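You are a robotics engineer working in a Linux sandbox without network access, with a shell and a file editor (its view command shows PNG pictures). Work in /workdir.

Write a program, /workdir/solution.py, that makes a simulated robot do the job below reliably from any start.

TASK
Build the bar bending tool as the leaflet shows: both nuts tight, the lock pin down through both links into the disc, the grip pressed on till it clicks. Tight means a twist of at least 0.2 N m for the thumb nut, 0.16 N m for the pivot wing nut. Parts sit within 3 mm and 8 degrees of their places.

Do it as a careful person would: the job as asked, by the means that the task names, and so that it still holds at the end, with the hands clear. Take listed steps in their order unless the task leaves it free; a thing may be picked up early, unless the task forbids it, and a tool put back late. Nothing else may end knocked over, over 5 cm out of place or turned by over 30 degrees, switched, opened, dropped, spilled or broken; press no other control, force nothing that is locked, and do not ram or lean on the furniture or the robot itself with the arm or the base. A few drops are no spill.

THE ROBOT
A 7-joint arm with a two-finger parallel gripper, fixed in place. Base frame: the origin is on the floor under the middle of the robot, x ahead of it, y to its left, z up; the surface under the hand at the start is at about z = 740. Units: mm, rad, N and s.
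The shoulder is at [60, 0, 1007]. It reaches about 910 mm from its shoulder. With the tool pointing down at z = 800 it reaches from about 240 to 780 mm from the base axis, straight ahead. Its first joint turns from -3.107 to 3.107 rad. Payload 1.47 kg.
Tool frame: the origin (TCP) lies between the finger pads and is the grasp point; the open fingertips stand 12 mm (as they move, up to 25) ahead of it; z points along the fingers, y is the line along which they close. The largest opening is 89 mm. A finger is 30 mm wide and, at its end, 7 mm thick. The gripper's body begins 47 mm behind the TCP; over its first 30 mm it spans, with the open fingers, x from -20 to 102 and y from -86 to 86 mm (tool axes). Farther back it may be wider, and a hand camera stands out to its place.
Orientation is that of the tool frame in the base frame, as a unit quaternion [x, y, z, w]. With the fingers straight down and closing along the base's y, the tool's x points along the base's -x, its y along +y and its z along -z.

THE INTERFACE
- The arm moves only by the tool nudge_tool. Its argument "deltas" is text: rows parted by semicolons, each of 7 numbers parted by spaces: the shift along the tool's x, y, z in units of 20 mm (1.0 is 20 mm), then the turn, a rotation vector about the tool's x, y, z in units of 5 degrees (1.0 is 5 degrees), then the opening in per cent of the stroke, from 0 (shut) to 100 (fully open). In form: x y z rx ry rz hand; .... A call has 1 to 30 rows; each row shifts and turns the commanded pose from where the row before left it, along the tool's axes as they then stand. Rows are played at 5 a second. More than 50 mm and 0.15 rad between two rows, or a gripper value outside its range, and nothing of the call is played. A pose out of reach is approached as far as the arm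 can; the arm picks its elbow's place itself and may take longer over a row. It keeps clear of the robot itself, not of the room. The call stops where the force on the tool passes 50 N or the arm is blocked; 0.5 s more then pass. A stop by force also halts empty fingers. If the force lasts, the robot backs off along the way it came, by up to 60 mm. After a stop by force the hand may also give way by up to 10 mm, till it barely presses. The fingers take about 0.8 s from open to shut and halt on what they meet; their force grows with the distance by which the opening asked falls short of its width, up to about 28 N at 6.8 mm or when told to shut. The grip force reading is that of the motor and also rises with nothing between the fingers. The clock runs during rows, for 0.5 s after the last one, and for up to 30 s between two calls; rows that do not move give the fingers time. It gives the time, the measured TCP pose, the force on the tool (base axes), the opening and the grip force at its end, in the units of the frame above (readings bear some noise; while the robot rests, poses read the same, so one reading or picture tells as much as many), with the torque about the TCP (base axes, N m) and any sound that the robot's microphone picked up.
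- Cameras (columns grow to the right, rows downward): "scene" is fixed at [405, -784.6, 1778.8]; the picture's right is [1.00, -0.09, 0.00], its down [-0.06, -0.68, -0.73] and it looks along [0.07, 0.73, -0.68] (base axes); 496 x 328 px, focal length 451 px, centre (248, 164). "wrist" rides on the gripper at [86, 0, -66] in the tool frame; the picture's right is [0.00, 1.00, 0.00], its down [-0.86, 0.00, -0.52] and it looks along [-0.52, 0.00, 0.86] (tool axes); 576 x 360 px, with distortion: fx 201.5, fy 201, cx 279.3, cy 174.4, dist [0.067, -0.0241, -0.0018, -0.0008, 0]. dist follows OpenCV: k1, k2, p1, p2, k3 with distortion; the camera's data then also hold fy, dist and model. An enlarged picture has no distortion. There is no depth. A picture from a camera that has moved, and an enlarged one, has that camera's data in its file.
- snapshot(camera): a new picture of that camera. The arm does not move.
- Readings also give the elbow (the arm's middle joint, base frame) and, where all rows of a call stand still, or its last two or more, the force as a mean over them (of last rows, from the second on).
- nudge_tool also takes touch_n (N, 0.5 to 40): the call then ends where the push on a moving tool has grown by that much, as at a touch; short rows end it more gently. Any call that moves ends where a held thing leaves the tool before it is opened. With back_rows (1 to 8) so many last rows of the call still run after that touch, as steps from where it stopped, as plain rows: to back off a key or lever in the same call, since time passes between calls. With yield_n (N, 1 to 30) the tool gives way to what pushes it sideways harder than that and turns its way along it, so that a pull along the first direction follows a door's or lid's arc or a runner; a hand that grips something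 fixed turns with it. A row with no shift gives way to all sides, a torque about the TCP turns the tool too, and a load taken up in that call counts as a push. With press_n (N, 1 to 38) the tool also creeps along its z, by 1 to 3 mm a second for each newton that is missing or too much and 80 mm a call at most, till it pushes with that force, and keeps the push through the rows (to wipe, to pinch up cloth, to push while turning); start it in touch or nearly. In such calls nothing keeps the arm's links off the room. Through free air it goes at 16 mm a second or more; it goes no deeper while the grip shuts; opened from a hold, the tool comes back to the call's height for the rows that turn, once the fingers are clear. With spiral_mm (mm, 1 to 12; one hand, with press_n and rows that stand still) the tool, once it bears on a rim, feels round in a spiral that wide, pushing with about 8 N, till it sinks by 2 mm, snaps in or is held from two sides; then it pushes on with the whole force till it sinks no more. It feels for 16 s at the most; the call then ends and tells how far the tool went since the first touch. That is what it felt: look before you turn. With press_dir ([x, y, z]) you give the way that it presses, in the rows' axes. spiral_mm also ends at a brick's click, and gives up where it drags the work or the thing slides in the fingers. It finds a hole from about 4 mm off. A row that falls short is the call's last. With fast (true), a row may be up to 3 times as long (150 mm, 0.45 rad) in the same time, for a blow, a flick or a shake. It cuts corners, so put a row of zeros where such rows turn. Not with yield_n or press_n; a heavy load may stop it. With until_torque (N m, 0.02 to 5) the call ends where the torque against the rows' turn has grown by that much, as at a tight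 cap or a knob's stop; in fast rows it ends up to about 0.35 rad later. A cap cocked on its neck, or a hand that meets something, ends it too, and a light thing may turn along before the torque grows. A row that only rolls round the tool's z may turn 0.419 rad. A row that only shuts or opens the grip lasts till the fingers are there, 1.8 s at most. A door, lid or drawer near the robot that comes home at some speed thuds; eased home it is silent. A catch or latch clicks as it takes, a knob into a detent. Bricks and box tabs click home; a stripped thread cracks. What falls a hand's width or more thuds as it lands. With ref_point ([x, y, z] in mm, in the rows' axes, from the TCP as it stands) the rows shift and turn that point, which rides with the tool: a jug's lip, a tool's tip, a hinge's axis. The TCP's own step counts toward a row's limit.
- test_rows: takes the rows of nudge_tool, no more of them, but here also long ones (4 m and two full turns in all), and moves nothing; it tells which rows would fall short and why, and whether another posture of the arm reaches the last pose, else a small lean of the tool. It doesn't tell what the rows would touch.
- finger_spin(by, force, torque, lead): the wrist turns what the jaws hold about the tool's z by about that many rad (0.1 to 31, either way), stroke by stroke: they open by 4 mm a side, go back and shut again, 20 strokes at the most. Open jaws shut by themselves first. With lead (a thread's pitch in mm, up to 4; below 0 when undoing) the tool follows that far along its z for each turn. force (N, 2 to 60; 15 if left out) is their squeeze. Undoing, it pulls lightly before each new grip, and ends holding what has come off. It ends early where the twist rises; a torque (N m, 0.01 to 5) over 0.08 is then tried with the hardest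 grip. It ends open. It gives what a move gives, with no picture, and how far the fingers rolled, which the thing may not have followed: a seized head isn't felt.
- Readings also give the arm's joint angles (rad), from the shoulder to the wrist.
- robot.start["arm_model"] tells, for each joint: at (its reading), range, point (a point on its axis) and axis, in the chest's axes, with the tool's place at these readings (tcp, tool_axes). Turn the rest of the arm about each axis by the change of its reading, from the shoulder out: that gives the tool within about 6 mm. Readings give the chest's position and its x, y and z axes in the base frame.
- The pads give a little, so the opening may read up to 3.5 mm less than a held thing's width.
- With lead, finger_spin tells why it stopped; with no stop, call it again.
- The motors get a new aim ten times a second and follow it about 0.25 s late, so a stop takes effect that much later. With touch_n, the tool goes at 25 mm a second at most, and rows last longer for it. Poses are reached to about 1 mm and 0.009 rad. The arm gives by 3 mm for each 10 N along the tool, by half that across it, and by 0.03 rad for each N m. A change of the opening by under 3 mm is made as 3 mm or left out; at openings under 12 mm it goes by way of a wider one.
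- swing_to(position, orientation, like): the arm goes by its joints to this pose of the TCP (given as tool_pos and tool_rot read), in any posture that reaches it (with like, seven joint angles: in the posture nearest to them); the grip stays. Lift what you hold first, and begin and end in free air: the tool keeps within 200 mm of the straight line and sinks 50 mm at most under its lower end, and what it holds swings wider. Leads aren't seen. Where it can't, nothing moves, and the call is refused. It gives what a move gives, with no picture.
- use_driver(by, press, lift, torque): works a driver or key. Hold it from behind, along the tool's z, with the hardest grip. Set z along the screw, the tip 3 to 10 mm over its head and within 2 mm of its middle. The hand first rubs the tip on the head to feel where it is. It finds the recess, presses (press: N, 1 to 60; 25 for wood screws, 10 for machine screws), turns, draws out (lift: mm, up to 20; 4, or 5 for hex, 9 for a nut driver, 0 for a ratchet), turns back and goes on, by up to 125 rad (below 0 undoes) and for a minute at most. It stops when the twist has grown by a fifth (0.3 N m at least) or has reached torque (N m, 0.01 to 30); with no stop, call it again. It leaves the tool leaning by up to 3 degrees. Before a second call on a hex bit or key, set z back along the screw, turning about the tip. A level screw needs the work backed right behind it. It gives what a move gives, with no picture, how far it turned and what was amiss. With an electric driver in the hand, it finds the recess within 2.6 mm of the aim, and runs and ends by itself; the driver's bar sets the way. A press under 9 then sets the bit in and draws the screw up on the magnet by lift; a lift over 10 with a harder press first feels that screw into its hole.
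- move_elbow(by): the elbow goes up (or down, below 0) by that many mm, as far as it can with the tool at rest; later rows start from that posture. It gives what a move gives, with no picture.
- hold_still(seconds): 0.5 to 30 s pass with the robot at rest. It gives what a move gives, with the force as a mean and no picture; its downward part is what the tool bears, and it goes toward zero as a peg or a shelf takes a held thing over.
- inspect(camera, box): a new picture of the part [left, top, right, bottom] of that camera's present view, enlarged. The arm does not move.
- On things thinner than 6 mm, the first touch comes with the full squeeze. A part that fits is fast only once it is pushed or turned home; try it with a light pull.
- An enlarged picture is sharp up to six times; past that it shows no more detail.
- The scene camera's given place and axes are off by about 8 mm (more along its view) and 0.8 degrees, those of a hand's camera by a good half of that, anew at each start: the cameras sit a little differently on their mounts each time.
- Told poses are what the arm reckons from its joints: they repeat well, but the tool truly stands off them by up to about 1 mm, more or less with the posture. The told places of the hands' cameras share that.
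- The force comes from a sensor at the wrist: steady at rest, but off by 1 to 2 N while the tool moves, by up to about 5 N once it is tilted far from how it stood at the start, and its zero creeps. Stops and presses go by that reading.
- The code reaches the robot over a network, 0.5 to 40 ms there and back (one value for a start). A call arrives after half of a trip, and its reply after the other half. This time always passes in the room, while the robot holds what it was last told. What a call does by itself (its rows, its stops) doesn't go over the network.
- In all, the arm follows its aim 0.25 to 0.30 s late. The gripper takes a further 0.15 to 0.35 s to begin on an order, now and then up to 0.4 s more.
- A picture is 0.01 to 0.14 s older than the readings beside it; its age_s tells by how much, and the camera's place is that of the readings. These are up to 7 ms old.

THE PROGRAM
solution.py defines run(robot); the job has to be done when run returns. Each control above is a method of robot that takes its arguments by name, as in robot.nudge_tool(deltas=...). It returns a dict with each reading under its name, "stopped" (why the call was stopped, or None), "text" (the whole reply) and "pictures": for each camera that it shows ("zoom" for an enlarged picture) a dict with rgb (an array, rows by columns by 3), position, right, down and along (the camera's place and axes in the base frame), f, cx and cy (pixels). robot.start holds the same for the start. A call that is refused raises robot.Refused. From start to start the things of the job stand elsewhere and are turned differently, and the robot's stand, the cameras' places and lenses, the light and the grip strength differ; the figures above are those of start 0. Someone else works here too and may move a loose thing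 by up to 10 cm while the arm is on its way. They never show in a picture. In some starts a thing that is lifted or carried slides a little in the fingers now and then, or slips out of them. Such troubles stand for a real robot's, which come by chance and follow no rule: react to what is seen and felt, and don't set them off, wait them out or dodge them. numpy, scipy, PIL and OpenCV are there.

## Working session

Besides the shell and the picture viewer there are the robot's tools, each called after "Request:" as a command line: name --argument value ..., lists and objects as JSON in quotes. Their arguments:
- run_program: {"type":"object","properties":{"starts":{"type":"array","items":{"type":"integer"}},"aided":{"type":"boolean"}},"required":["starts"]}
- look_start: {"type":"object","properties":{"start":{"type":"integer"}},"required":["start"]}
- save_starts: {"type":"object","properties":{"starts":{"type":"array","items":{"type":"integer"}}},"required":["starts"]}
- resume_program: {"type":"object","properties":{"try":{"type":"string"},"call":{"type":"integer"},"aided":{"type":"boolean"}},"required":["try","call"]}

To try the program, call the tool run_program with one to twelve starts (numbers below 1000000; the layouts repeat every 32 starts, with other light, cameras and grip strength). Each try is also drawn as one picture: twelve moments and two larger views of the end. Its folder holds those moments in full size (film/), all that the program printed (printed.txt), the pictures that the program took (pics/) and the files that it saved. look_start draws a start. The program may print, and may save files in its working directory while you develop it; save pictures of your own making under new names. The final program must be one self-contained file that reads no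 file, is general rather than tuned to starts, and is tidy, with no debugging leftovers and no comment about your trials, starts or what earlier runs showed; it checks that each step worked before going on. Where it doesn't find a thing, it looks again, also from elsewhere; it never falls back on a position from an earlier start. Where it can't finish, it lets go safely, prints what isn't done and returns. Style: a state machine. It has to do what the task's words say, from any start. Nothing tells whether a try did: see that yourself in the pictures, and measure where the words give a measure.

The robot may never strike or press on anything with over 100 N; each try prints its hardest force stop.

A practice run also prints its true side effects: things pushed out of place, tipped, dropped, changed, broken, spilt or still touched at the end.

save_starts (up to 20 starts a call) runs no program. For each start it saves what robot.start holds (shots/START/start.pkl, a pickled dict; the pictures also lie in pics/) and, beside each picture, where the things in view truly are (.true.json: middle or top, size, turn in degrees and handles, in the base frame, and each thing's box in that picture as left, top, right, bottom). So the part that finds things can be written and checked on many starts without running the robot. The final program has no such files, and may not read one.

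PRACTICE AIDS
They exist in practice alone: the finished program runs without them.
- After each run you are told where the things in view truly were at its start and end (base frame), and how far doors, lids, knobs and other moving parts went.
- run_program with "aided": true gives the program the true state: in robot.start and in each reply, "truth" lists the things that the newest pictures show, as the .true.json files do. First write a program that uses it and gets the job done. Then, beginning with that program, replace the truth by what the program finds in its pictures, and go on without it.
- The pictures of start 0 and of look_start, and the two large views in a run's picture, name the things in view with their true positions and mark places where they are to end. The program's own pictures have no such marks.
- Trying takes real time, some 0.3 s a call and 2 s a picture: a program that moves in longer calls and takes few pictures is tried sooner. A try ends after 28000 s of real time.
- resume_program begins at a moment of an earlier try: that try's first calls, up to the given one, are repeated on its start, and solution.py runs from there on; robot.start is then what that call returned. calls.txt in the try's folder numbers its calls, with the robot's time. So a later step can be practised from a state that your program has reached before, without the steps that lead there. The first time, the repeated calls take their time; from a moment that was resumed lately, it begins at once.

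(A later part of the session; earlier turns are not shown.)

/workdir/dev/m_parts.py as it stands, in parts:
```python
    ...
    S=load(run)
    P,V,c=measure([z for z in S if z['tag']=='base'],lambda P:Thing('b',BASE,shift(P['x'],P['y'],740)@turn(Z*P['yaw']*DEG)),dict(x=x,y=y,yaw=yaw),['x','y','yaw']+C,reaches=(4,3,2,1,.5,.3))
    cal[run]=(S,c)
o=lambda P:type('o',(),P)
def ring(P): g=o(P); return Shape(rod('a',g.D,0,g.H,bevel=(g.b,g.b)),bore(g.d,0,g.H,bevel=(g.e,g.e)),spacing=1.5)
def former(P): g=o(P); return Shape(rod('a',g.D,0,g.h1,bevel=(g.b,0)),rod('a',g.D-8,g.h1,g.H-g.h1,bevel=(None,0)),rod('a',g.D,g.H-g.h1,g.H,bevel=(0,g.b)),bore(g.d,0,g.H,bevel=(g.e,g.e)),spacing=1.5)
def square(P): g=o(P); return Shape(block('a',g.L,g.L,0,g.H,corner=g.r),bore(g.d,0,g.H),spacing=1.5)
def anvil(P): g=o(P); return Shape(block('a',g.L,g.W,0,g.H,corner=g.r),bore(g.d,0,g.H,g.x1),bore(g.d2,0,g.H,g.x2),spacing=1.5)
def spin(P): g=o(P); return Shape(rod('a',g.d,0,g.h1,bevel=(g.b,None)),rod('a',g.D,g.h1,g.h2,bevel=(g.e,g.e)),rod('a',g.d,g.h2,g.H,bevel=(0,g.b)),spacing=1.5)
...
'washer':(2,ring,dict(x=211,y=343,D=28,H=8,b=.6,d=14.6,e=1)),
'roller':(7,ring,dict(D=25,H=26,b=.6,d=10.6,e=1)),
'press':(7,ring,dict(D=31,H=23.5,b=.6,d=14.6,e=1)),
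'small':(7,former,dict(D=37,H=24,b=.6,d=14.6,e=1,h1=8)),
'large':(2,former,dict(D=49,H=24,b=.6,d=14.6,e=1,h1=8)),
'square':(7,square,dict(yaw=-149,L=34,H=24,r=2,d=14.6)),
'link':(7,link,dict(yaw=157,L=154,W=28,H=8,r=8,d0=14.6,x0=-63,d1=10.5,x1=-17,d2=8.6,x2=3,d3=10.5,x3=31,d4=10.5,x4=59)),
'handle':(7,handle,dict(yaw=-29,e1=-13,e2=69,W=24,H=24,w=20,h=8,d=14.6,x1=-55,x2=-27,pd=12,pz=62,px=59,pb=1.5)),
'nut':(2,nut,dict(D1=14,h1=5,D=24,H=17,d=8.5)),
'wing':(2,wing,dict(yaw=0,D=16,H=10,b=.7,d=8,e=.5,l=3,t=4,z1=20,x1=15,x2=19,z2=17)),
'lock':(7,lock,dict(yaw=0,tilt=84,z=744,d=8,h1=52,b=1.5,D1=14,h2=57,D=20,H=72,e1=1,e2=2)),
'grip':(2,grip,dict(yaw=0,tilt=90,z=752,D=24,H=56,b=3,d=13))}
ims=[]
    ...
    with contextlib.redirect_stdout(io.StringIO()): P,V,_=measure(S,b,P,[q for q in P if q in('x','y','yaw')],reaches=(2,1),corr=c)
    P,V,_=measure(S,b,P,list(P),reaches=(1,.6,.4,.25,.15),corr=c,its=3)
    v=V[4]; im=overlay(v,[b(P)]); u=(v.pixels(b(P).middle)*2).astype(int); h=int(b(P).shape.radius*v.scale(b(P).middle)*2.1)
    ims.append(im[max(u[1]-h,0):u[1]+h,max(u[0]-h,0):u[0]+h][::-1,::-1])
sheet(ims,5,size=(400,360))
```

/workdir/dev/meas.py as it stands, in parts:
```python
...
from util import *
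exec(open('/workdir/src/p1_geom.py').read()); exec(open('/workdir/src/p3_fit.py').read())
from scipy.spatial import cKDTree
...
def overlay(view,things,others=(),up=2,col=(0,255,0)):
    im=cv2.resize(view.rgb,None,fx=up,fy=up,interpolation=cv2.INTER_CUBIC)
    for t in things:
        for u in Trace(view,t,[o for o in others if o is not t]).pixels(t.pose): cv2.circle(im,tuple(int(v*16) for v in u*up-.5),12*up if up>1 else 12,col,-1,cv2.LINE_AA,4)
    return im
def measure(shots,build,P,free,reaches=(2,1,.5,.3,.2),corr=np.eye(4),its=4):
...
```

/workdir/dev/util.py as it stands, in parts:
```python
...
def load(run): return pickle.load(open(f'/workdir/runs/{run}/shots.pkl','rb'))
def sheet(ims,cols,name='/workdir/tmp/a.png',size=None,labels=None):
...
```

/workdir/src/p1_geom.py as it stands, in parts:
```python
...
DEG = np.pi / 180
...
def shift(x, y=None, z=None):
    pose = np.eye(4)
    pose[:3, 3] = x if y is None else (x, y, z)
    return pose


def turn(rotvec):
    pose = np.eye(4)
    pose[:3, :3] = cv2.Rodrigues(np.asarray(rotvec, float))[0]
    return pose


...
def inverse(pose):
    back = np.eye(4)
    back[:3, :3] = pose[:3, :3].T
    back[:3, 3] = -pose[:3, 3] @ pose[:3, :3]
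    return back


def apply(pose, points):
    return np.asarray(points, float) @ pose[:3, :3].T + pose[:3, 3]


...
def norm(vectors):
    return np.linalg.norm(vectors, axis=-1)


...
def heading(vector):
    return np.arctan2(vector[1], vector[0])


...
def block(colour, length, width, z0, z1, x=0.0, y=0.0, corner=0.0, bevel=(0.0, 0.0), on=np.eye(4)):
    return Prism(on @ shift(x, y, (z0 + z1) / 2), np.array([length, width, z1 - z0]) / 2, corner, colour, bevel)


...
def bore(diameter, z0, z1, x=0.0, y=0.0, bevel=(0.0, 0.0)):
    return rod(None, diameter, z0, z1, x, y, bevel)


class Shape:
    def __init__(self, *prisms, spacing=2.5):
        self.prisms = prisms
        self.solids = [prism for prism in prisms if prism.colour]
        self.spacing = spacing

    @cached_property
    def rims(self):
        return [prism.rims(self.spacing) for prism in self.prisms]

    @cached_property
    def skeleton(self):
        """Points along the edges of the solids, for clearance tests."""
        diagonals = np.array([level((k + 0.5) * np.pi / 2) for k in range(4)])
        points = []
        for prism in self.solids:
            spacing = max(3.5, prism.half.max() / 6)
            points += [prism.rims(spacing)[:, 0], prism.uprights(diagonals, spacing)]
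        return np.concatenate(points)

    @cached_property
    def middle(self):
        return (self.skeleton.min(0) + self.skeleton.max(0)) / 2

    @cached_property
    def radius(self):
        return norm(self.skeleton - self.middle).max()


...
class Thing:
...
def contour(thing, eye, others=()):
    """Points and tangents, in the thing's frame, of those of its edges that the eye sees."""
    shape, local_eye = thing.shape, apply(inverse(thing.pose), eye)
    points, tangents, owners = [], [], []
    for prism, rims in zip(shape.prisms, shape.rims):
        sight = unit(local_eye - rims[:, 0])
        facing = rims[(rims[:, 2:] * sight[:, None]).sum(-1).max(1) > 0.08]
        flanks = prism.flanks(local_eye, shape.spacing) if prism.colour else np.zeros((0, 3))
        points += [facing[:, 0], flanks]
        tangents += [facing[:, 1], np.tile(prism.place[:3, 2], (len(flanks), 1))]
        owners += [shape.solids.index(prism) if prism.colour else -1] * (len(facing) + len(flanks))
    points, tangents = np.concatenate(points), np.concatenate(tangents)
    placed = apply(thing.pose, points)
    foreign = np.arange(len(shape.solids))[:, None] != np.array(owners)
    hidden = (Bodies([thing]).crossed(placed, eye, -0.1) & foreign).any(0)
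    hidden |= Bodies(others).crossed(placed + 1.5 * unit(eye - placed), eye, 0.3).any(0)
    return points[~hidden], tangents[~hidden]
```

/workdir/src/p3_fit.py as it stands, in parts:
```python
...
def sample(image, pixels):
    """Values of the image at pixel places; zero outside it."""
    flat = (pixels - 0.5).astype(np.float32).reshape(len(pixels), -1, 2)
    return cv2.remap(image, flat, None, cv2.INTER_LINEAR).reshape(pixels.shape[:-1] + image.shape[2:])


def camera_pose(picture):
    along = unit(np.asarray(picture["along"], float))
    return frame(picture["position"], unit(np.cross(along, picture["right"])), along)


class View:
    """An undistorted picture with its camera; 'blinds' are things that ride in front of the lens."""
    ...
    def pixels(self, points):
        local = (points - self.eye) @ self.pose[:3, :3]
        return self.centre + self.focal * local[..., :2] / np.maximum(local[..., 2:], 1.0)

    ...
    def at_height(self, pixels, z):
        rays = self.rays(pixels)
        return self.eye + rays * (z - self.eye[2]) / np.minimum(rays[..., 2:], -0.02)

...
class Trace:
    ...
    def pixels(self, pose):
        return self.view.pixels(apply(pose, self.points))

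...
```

View /workdir/tmp/a.png

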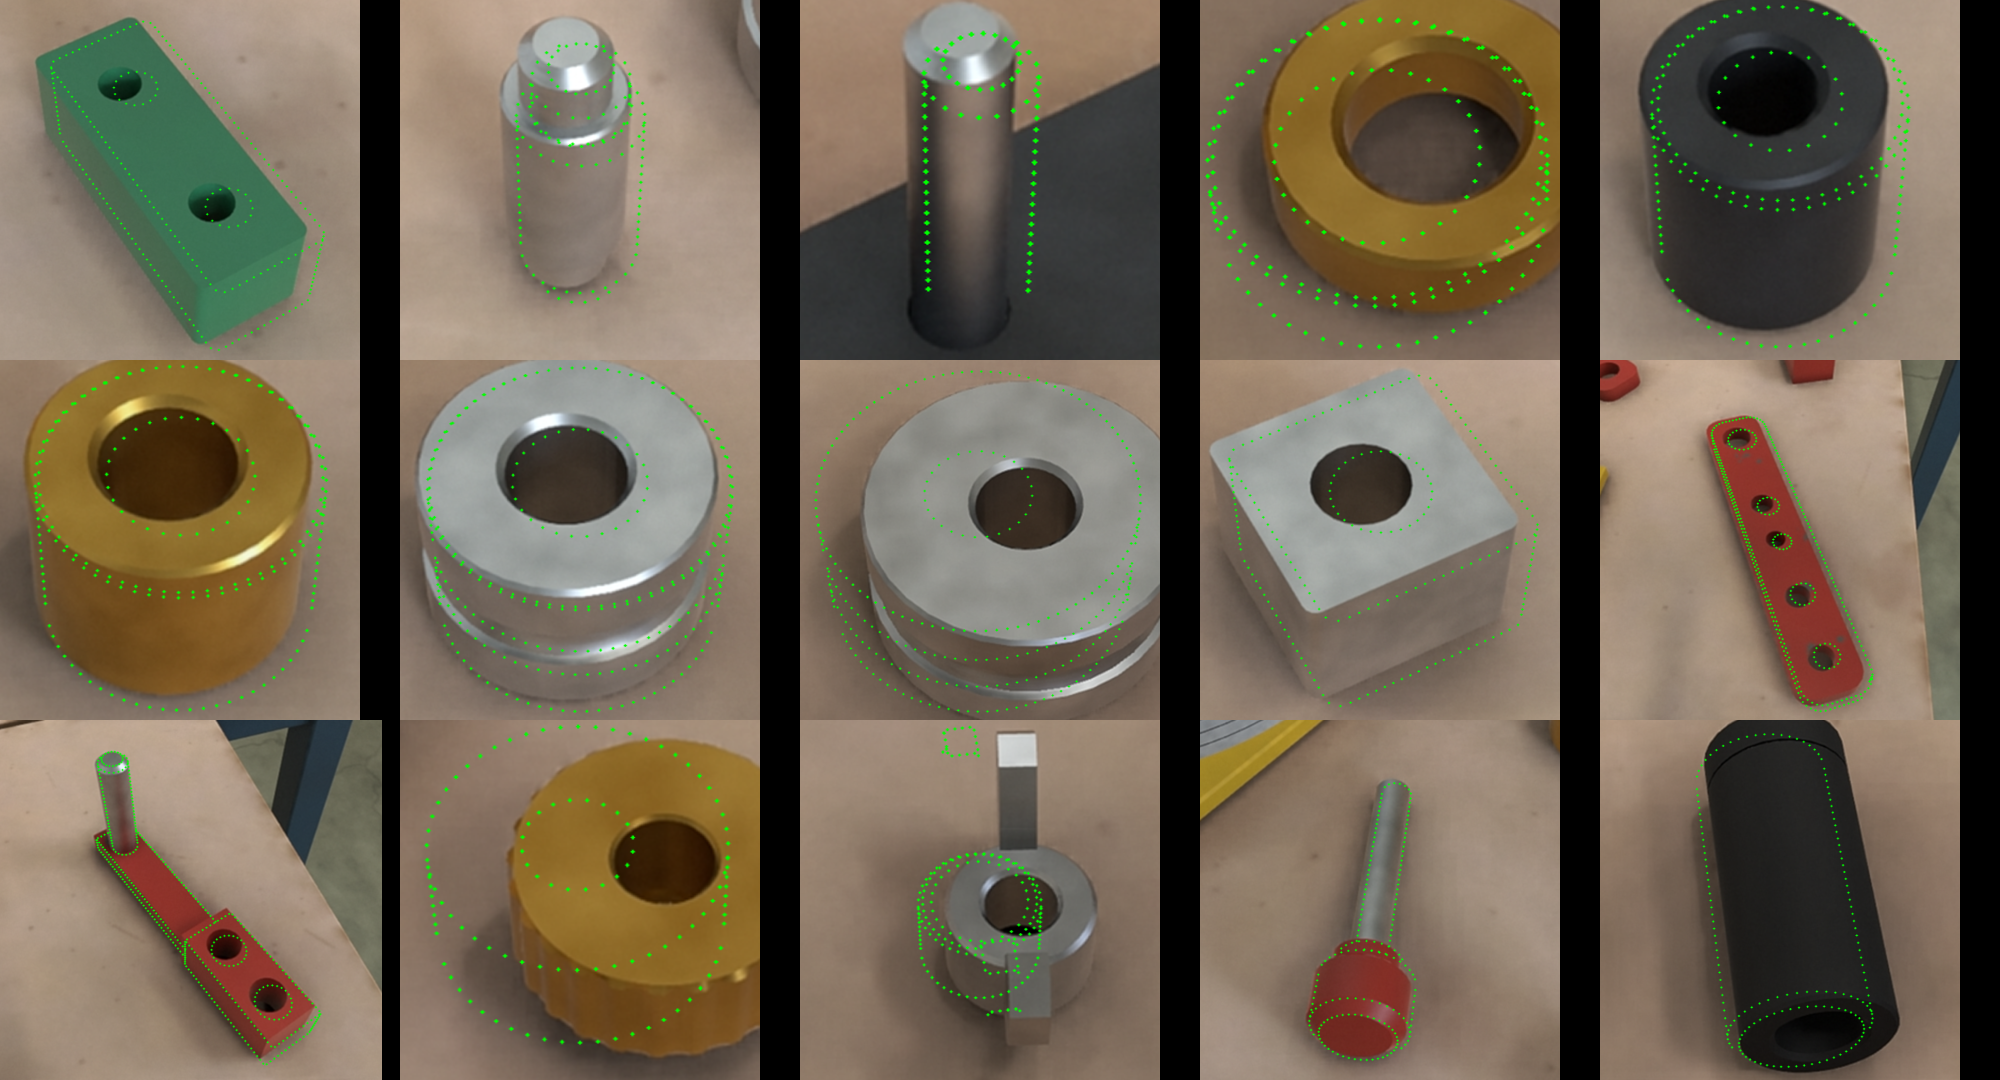

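```bash
cd /workdir; sed -i "s/dict(x=x,y=y,yaw=yaw),\['x','y','yaw'\]+C/dict(x=x,y=y,yaw=yaw),['x','y']+C/; s/P,V,_=measure(S,b,P,list(P),reaches/P,V,_=measure(S,b,P,list(P)+['c0','c1','c2','c5'],reaches/" dev/m_parts.py; python3 dev/m_parts.py | tr -d "'"
```

```text
support 0.76 rms 0.42 {x: 366.88, y: 395.6, c0: 0.71, c1: -1.08, c2: 3.09, c3: -0.31, c4: -0.03, c5: 0.12}
support 0.80 rms 0.41 {x: 381.84, y: 319.03, c0: 3.72, c1: 2.84, c2: 6.37, c3: 0.35, c4: -0.53, c5: 0.11}
anvil support 0.83 rms 0.37 {x: -13.0, y: 569.32, yaw: 58.82, L: 63.95, W: 24.01, H: 22.0, r: 2.03, d: 8.76, d2: 8.77, x1: -17.04, x2: 16.98, c0: 0.07, c1: -0.11, c2: -0.24, c5: 0.06}
spin support 0.70 rms 0.54 {x: 91.43, y: 530.76, d: 10.02, D: 14.0, h1: 7.43, h2: 31.47, H: 39.04, b: 1.64, e: 0.43, c0: 0.05, c1: -0.25, c2: 0.29, c5: 0.03}
stop support 0.69 rms 0.51 {x: 179.06, y: 639.66, d: 10.02, H: 57.89, b: 1.67, c0: 0.11, c1: -0.19, c2: 0.23, c5: 0.01}
washer support 0.78 rms 0.48 {x: 211.43, y: 343.17, D: 27.91, H: 8.08, b: 0.59, d: 14.62, e: 1.03, c0: 0.13, c1: -0.12, c2: -0.03, c5: -0.27}
roller support 0.73 rms 0.54 {x: 85.32, y: 431.88, D: 23.87, H: 24.82, b: -0.01, d: 10.63, e: 1.06, c0: 0.01, c1: -0.37, c2: 0.48, c5: -0.0}
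press support 0.72 rms 0.55 {x: 296.15, y: 272.37, D: 29.89, H: 22.34, b: 0.0, d: 14.62, e: 1.03, c0: -0.02, c1: -0.29, c2: 0.51, c5: -0.08}
small support 0.68 rms 0.51 {x: 134.77, y: 501.32, D: 35.92, H: 23.9, b: -0.0, d: 14.63, e: 1.05, h1: 9.26, c0: -0.04, c1: 0.27, c2: -0.3, c5: 0.06}
large support 0.68 rms 0.57 {x: 94.55, y: 410.19, D: 47.94, H: 22.65, b: 0.01, d: 14.63, e: 1.05, h1: 7.49, c0: 0.1, c1: -0.29, c2: 0.51, c5: -0.2}
square support 0.76 rms 0.48 {x: 189.03, y: 429.79, yaw: -148.94, L: 34.05, H: 23.85, r: 2.07, d: 14.76, c0: -0.02, c1: -0.16, c2: 0.12, c5: -0.05}
link support 0.83 rms 0.36 {x: 347.8, y: 164.26, yaw: 157.04, L: 154.04, W: 28.13, H: 7.81, r: 8.34, d0: 14.36, x0: -62.03, d1: 10.32, x1: -17.01, d2: 8.54, x2: 3.99, d3: 10.28, x3: 34.02, d4: 10.36, x4: 62.01, c0: -0.01, c1: -0.09, c2: -0.32, c5: -0.06}
handle support 0.70 rms 0.45 {x: 478.93, y: 39.41, yaw: -29.08, e1: -13.03, e2: 68.79, W: 23.93, H: 23.02, w: 19.6, h: 8.97, d: 14.5, x1: -55.01, x2: -27.04, pd: 11.99, pz: 60.86, px: 56.25, pb: 0.88, c0: -0.04, c1: -0.31, c2: 0.43, c5: -0.13}
nut support 0.64 rms 0.64 {x: 244.15, y: 289.21, D1: 13.47, h1: 6.03, D: 25.82, H: 17.43, d: 9.52, c0: 0.07, c1: 0.15, c2: -0.61, c5: -0.25}
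wing support 0.58 rms 0.62 {x: 435.63, y: 83.33, yaw: 304.21, D: 16.79, H: 12.4, b: -0.01, d: 7.91, e: 0.32, l: 4.2, t: 4.47, z1: 21.87, x1: 15.02, x2: 20.03, z2: 19.41, c0: 0.08, c1: 0.2, c2: -0.29, c5: -0.37}
lock support 0.69 rms 0.45 {x: 248.9, y: 339.4, yaw: 164.21, tilt: 84.16, z: 745.51, d: 7.9, h1: 52.82, b: 1.85, D1: 13.78, h2: 57.84, D: 19.78, H: 71.83, e1: 1.46, e2: 2.47, c0: 0.02, c1: -0.93, c2: 1.76, c5: -0.0}
grip support 0.65 rms 0.48 {x: 297.69, y: 196.12, yaw: 336.58, tilt: 90.05, z: 756.36, D: 25.9, H: 56.78, b: 5.77, d: 14.61, c0: 0.09, c1: 1.29, c2: -2.72, c5: -0.22}
```

View /workdir/tmp/a.png

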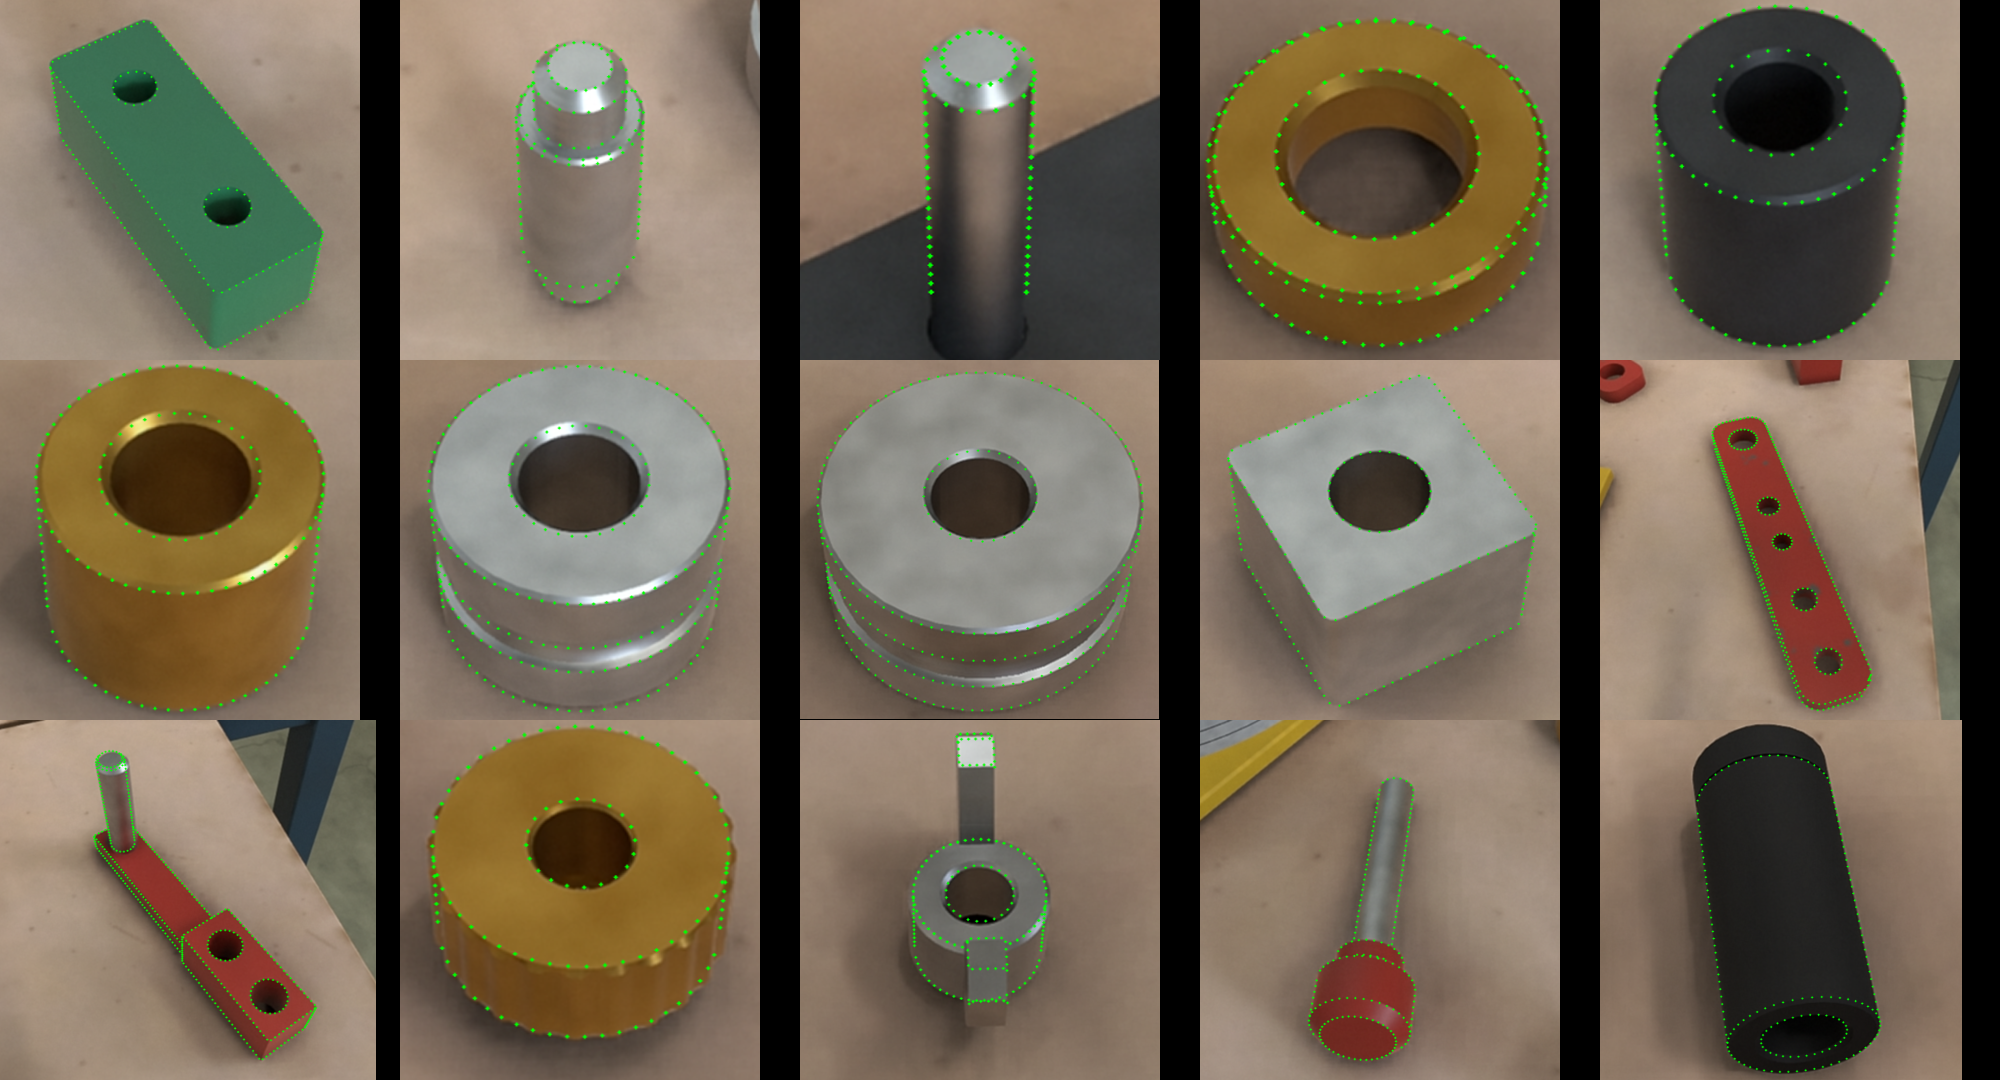

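```bash
cd /workdir; python3 - <<'EOF'
import re
s=open('src/p1_geom.py').read()
s=s.replace("""    points, tangents, owners = [], [], []
    for prism, rims in zip(shape.prisms, shape.rims):
""","""    points, tangents, owners, owner = [], [], [], -1
    for prism, rims in zip(shape.prisms, shape.rims):
        owner += bool(prism.colour)
""").replace("owners += [shape.solids.index(prism) if prism.colour else -1] *","owners += [owner] *").replace('''class Shape:
''','''class Shape:
    """Solids, each followed by its bores."""

''')
open('src/p1_geom.py','w').write(s)
s=open('dev/m_parts.py').read()
s=s.replace("list(P)+['c0','c1','c2','c5']","[q for q in P if q not in FIX.get(k,())]+['c0','c5']").replace("ims=[]\nfor k","FIX={'roller':'b','press':'b','small':'b','large':'b','wing':'b','grip':('z','tilt')}\nims=[]\nfor k")
s=s.replace("D=25,H=26,b=.6","D=24,H=26,b=.8").replace("D=31,H=23.5,b=.6","D=30,H=23.4,b=.8").replace("D=37,H=24,b=.6","D=36,H=24,b=.8").replace("D=49,H=24,b=.6","D=48,H=24,b=.8")
s=s.replace("z=752,D=24,H=56,b=3,d=13","z=753,D=26,H=60,b=3,d=14.6").replace("D=16,H=10,b=.7,d=8,e=.5,l=3,t=4,z1=20,x1=15,x2=19,z2=17","D=17,H=12,b=.8,d=8.2,e=.6,l=4,t=4.5,z1=22,x1=15,x2=20,z2=19").replace("bore(g.d,0,g.H),spacing=1.5)\ndef wing","bore(g.d,0,g.H,bevel=(g.e,g.e)),spacing=1.5)\ndef wing").replace("D1=14,h1=5,D=24,H=17,d=8.5","D1=15,h1=6,D=26,H=17.5,d=8.4,e=.6").replace("pz=62,px=59,pb=1.5","pz=62,px=56,pb=1.8")
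s=s.replace("    ims.append(im[max","""    if k in ('wing','grip','lock'):
        for i in ((1,5) if k=='wing' else (0,)):
            T=b(P).pose; uu,ww=np.meshgrid(np.arange(-25,25,.125),np.arange(35,-10,-.125)); side=np.sign(apply(inverse(T),V[i].eye)[1])
            Q=np.stack([uu,uu*0+2.25*side,ww],-1) if k=='wing' else np.stack([uu*0,uu*2,ww*2+5],-1)
            g=sample(V[i].rgb,V[i].pixels(apply(T,Q))); g=(255*(g/255)**.7).astype(np.uint8); g[::40]//=2; g[:,::40]//=2; ims.append(g)
    if k in ('wing','grip','nut','small'): ims.append(im[max""").replace("sheet(ims,5","sheet(ims,4")
open('dev/m_parts.py','w').write(s)
EOF
python3 dev/m_parts.py roller press small large handle nut wing lock grip| tr -d "'"
python3 -c "
exec(open('dev/meas.py').read())
S=load('008_start7'); S2=load('008_start2'); F=load('006_start7')
sheet([z['rgb'] for z in S[-3:]+S2[-3:]],3,name='tmp/b.png')
"
```

```text
support 0.76 rms 0.42 {x: 366.88, y: 395.6, c0: 0.71, c1: -1.08, c2: 3.09, c3: -0.31, c4: -0.03, c5: 0.12}
support 0.80 rms 0.41 {x: 381.84, y: 319.03, c0: 3.72, c1: 2.84, c2: 6.37, c3: 0.35, c4: -0.53, c5: 0.11}
roller support 0.64 rms 0.64 {x: 85.32, y: 431.87, D: 23.95, H: 26.28, d: 10.62, e: 1.03, c0: -0.0, c5: 0.0}
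press support 0.65 rms 0.65 {x: 296.17, y: 272.39, D: 30.06, H: 23.54, d: 14.64, e: 1.03, c0: -0.02, c5: -0.07}
small support 0.69 rms 0.58 {x: 134.76, y: 501.37, D: 36.07, H: 24.08, d: 14.61, e: 1.05, h1: 8.87, c0: -0.04, c5: 0.06}
large support 0.68 rms 0.62 {x: 94.6, y: 410.21, D: 48.1, H: 23.93, d: 14.6, e: 1.04, h1: 8.18, c0: 0.11, c5: -0.17}
handle support 0.79 rms 0.41 {x: 478.98, y: 39.35, yaw: -29.14, e1: -13.07, e2: 68.69, W: 23.86, H: 23.6, w: 19.45, h: 9.69, d: 14.5, x1: -55.04, x2: -27.09, pd: 13.85, pz: 62.08, px: 54.81, pb: 1.99, c0: -0.02, c5: -0.09}
nut support 0.61 rms 0.70 {x: 244.08, y: 289.09, D1: 14.03, h1: 5.72, D: 25.81, H: 17.02, d: 9.16, e: 0.17, c0: 0.09, c5: -0.26}
wing support 0.58 rms 0.68 {x: 435.62, y: 83.31, yaw: 304.22, D: 18.17, H: 12.07, d: 8.65, e: 0.64, l: 4.2, t: 4.47, z1: 21.47, x1: 15.02, x2: 20.03, z2: 19.04, c0: 0.09, c5: -0.36}
lock support 0.67 rms 0.48 {x: 248.91, y: 339.44, yaw: 164.26, tilt: 84.18, z: 747.33, d: 7.91, h1: 52.87, b: 1.86, D1: 13.73, h2: 57.92, D: 19.76, H: 71.92, e1: 1.46, e2: 2.48, c0: 0.03, c5: -0.01}
grip support 0.53 rms 0.57 {x: 299.66, y: 194.95, yaw: 336.4, D: 25.97, H: 61.68, b: 2.49, d: 16.93, c0: -0.06, c5: -0.03}
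```

View /workdir/tmp/a.png

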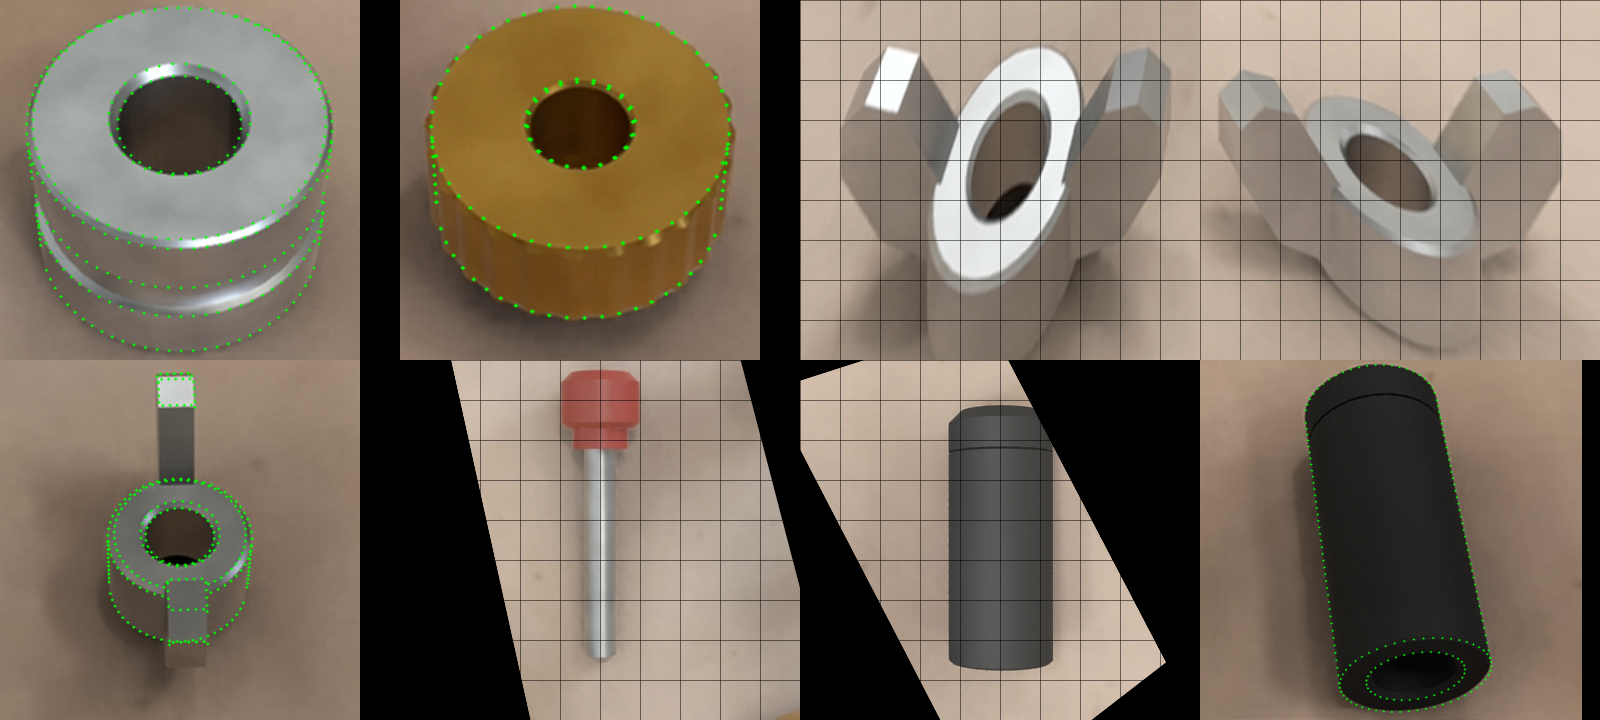

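View /workdir/tmp/b.png

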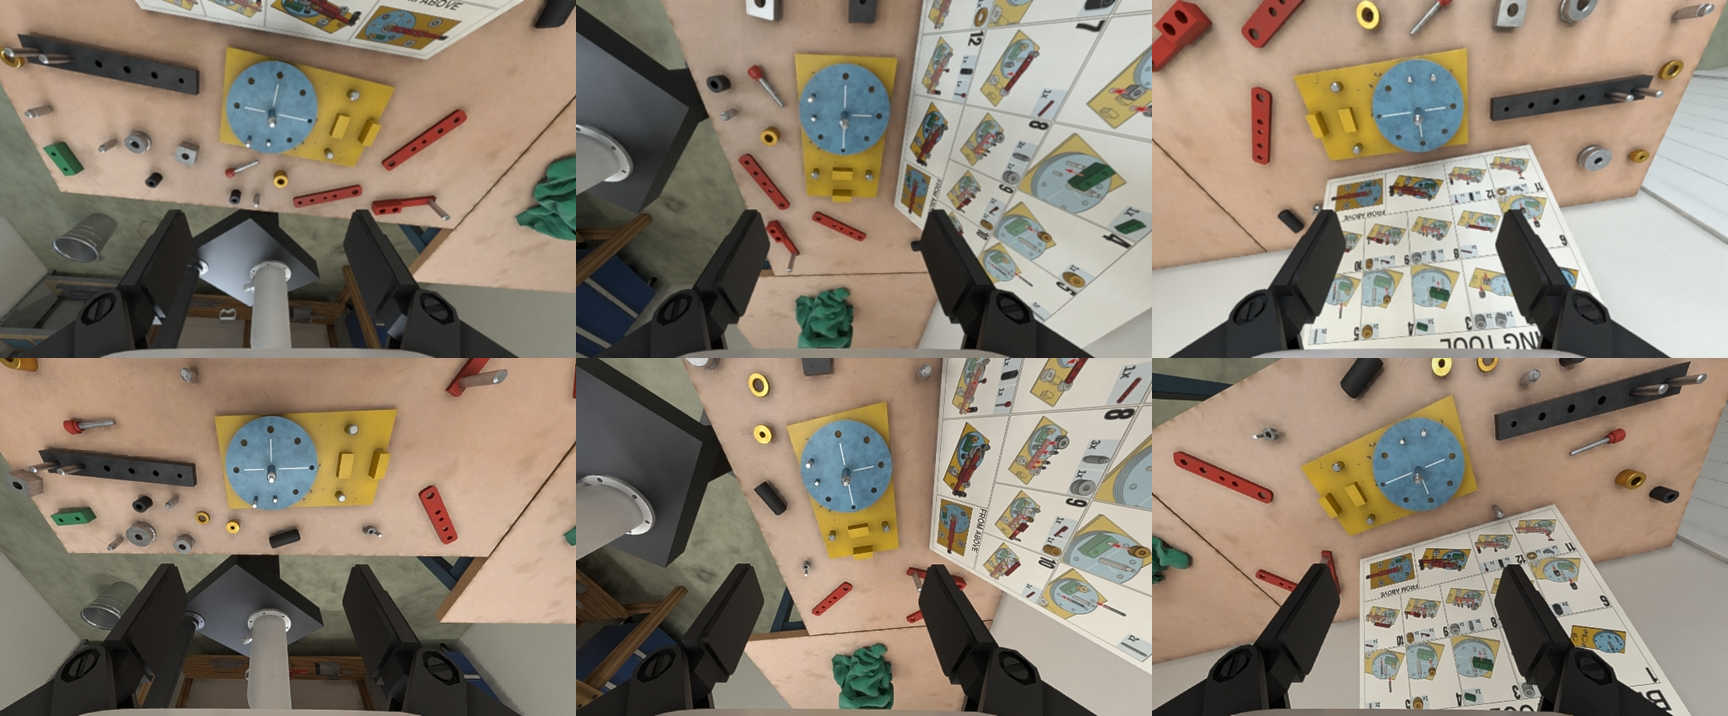

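```bash
cd /workdir; cat > dev/m_env.py <<'EOF'
exec(open('dev/meas.py').read())
from scipy.optimize import least_squares
S=load('008_start7'); F=load('006_start7'); S5=load('005_start7')
c=shift(.71,-1.08,3.09)@turn(np.array([-.31,-.03,.12])*DEG)
v=View(S[-1],c)
a,b=v.at_height(np.array([[1530-1152,145.],[1326-1152,179]]),743); print(a,b,norm(a-b),heading(b-a)/DEG)
T=shift((a+b)/2-[0,0,3])@turn(Z*heading(b-a))
print('table',apply(inverse(T),v.at_height(np.array([[1637-1152,195.],[0,265],[1700-1152,0]]),740)),apply(inverse(T),View(S[-3],c).at_height(np.array([[60,190.],[440,226],[575,95]]),740)))
sc=View(pickle.load(open('shots/7/start.pkl','rb'))['pictures']['scene'])
uv=np.array([[30,635],[718,1106],[278,22],[1097,399],[1005,903]])/6+[235,15]
def res(p):
    w,y,z,f=p[:4]; P=np.array([[-w/2,0,3],[w/2,0,3],[-w/2,y,z],[w/2,y,z],[w/2,f,3]])
    return (sc.pixels(apply(T,P))+p[4:]-uv).ravel()
r=least_squares(res,[420,150,260,150,0,0]); print('leaflet',r.x,r.fun)
def rack(P):
    g=type('o',(),P); return Thing('r',Shape(block('a',g.L,g.W,0,g.H,g.o),*[bore(g.d,0,g.H,(i-2.5)*g.p,bevel=(None,0)) for i in range(6)]),shift(g.x,g.y,740)@turn(Z*g.yaw*DEG))
P=dict(x=179.06+60*np.cos(49*DEG),y=639.66-60*np.sin(49*DEG),yaw=-49,L=240,W=40,H=20,o=0,d=11,p=40)
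sh=[z for z in S+S5 if z['tag']=='stop']+[S[-1],S[-3]]
P,V,_=measure(sh,rack,P,list(P),corr=c,reaches=(3,2,1,.5,.3))
ims=[overlay(V[i],[rack(P)]) for i in (2,-2)]
for z,w in zip(F[-7:-3],(52.8,26.8,8,0)):
    v=View(z,c); T=np.eye(4); T[:3,:3]=z['R']; T[:3,3]=z['p']
    print(w,'cam in tool',(inverse(T)@v.pose)[:3,3],(inverse(T)@camera_pose(z))[:3].T.ravel())
    if w==52.8:
        uu,ww=np.meshgrid(np.arange(-40,40,.125),np.arange(35,-35,-.125))
        for s in (1,-1):
            g=sample(v.rgb,v.pixels(apply(T,np.stack([uu,uu*0+s*w/2,ww],-1)))); g=(255*(g/255)**.5).astype(np.uint8); g[::40]//=2; g[:,::40]//=2; ims.append(g)
    if w in (26.8,0):
        g=sample(v.rgb,v.pixels(apply(T,np.stack([uu*0+15,uu,ww],-1)))); g=(255*(g/255)**.5).astype(np.uint8); g[::40]//=2; g[:,::40]//=2; ims.append(g)
sheet(ims[2:],4,size=(480,420))
ims=[]
for z,ax in zip(F[-2:],(X,Y)):
    v=View(z); h=180 if ax is X else 270
    T=shift(300,300,900)@turn(Z*h*DEG)@turn(Y*np.pi)
    uu,ww=np.meshgrid(np.arange(-140,140,.4),np.arange(-200,60,.4))
    g=sample(v.rgb,v.pixels(apply(T,uu[...,None]*ax+ww[...,None]*Z))); g=(255*(g/255)**.7).astype(np.uint8); g[::50]//=2; g[:,::50]//=2; ims.append(g)
sheet(ims,2,name='tmp/b.png',size=(560,520))
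EOF
python3 dev/m_env.py
```

```text
[309.37 616.71 743.  ] [601.48 308.11 743.  ] 424.9228499321663 -46.57222751887188
table [[-471.09  179.71    0.  ]
 [ 867.51  196.46    0.  ]
 [-422.1  -180.4     0.  ]] [[-452.69 -360.18    0.  ]
 [ 462.36 -335.02    0.  ]
 [ 494.82   -6.45    0.  ]]
leaflet [418.63 141.35 265.34 190.73   2.38   6.31] [ 1.26 -1.86 -1.91  1.44  0.81 -1.5  -0.67  1.17  0.52  0.75]
support 0.64 rms 0.55 {'x': 218.72, 'y': 594.76, 'yaw': -48.64, 'L': 243.85, 'W': 35.83, 'H': 18.32, 'o': 0.13, 'd': 10.71, 'p': 39.93}
52.8 cam in tool [ 85.18   0.88 -63.42] [ -0.     1.    -0.    -0.86  -0.    -0.51  -0.51   0.     0.86  85.84   0.17 -66.63]
26.8 cam in tool [ 85.12   0.8  -63.32] [ -0.     1.    -0.    -0.86  -0.    -0.51  -0.51   0.     0.86  85.78   0.09 -66.53]
8 cam in tool [ 85.18   0.88 -63.32] [ -0.     1.    -0.    -0.86  -0.    -0.51  -0.51  -0.     0.86  85.84   0.17 -66.53]
0 cam in tool [ 85.18   0.88 -63.32] [ -0.     1.    -0.    -0.86  -0.    -0.51  -0.51   0.     0.86  85.84   0.17 -66.53]
```

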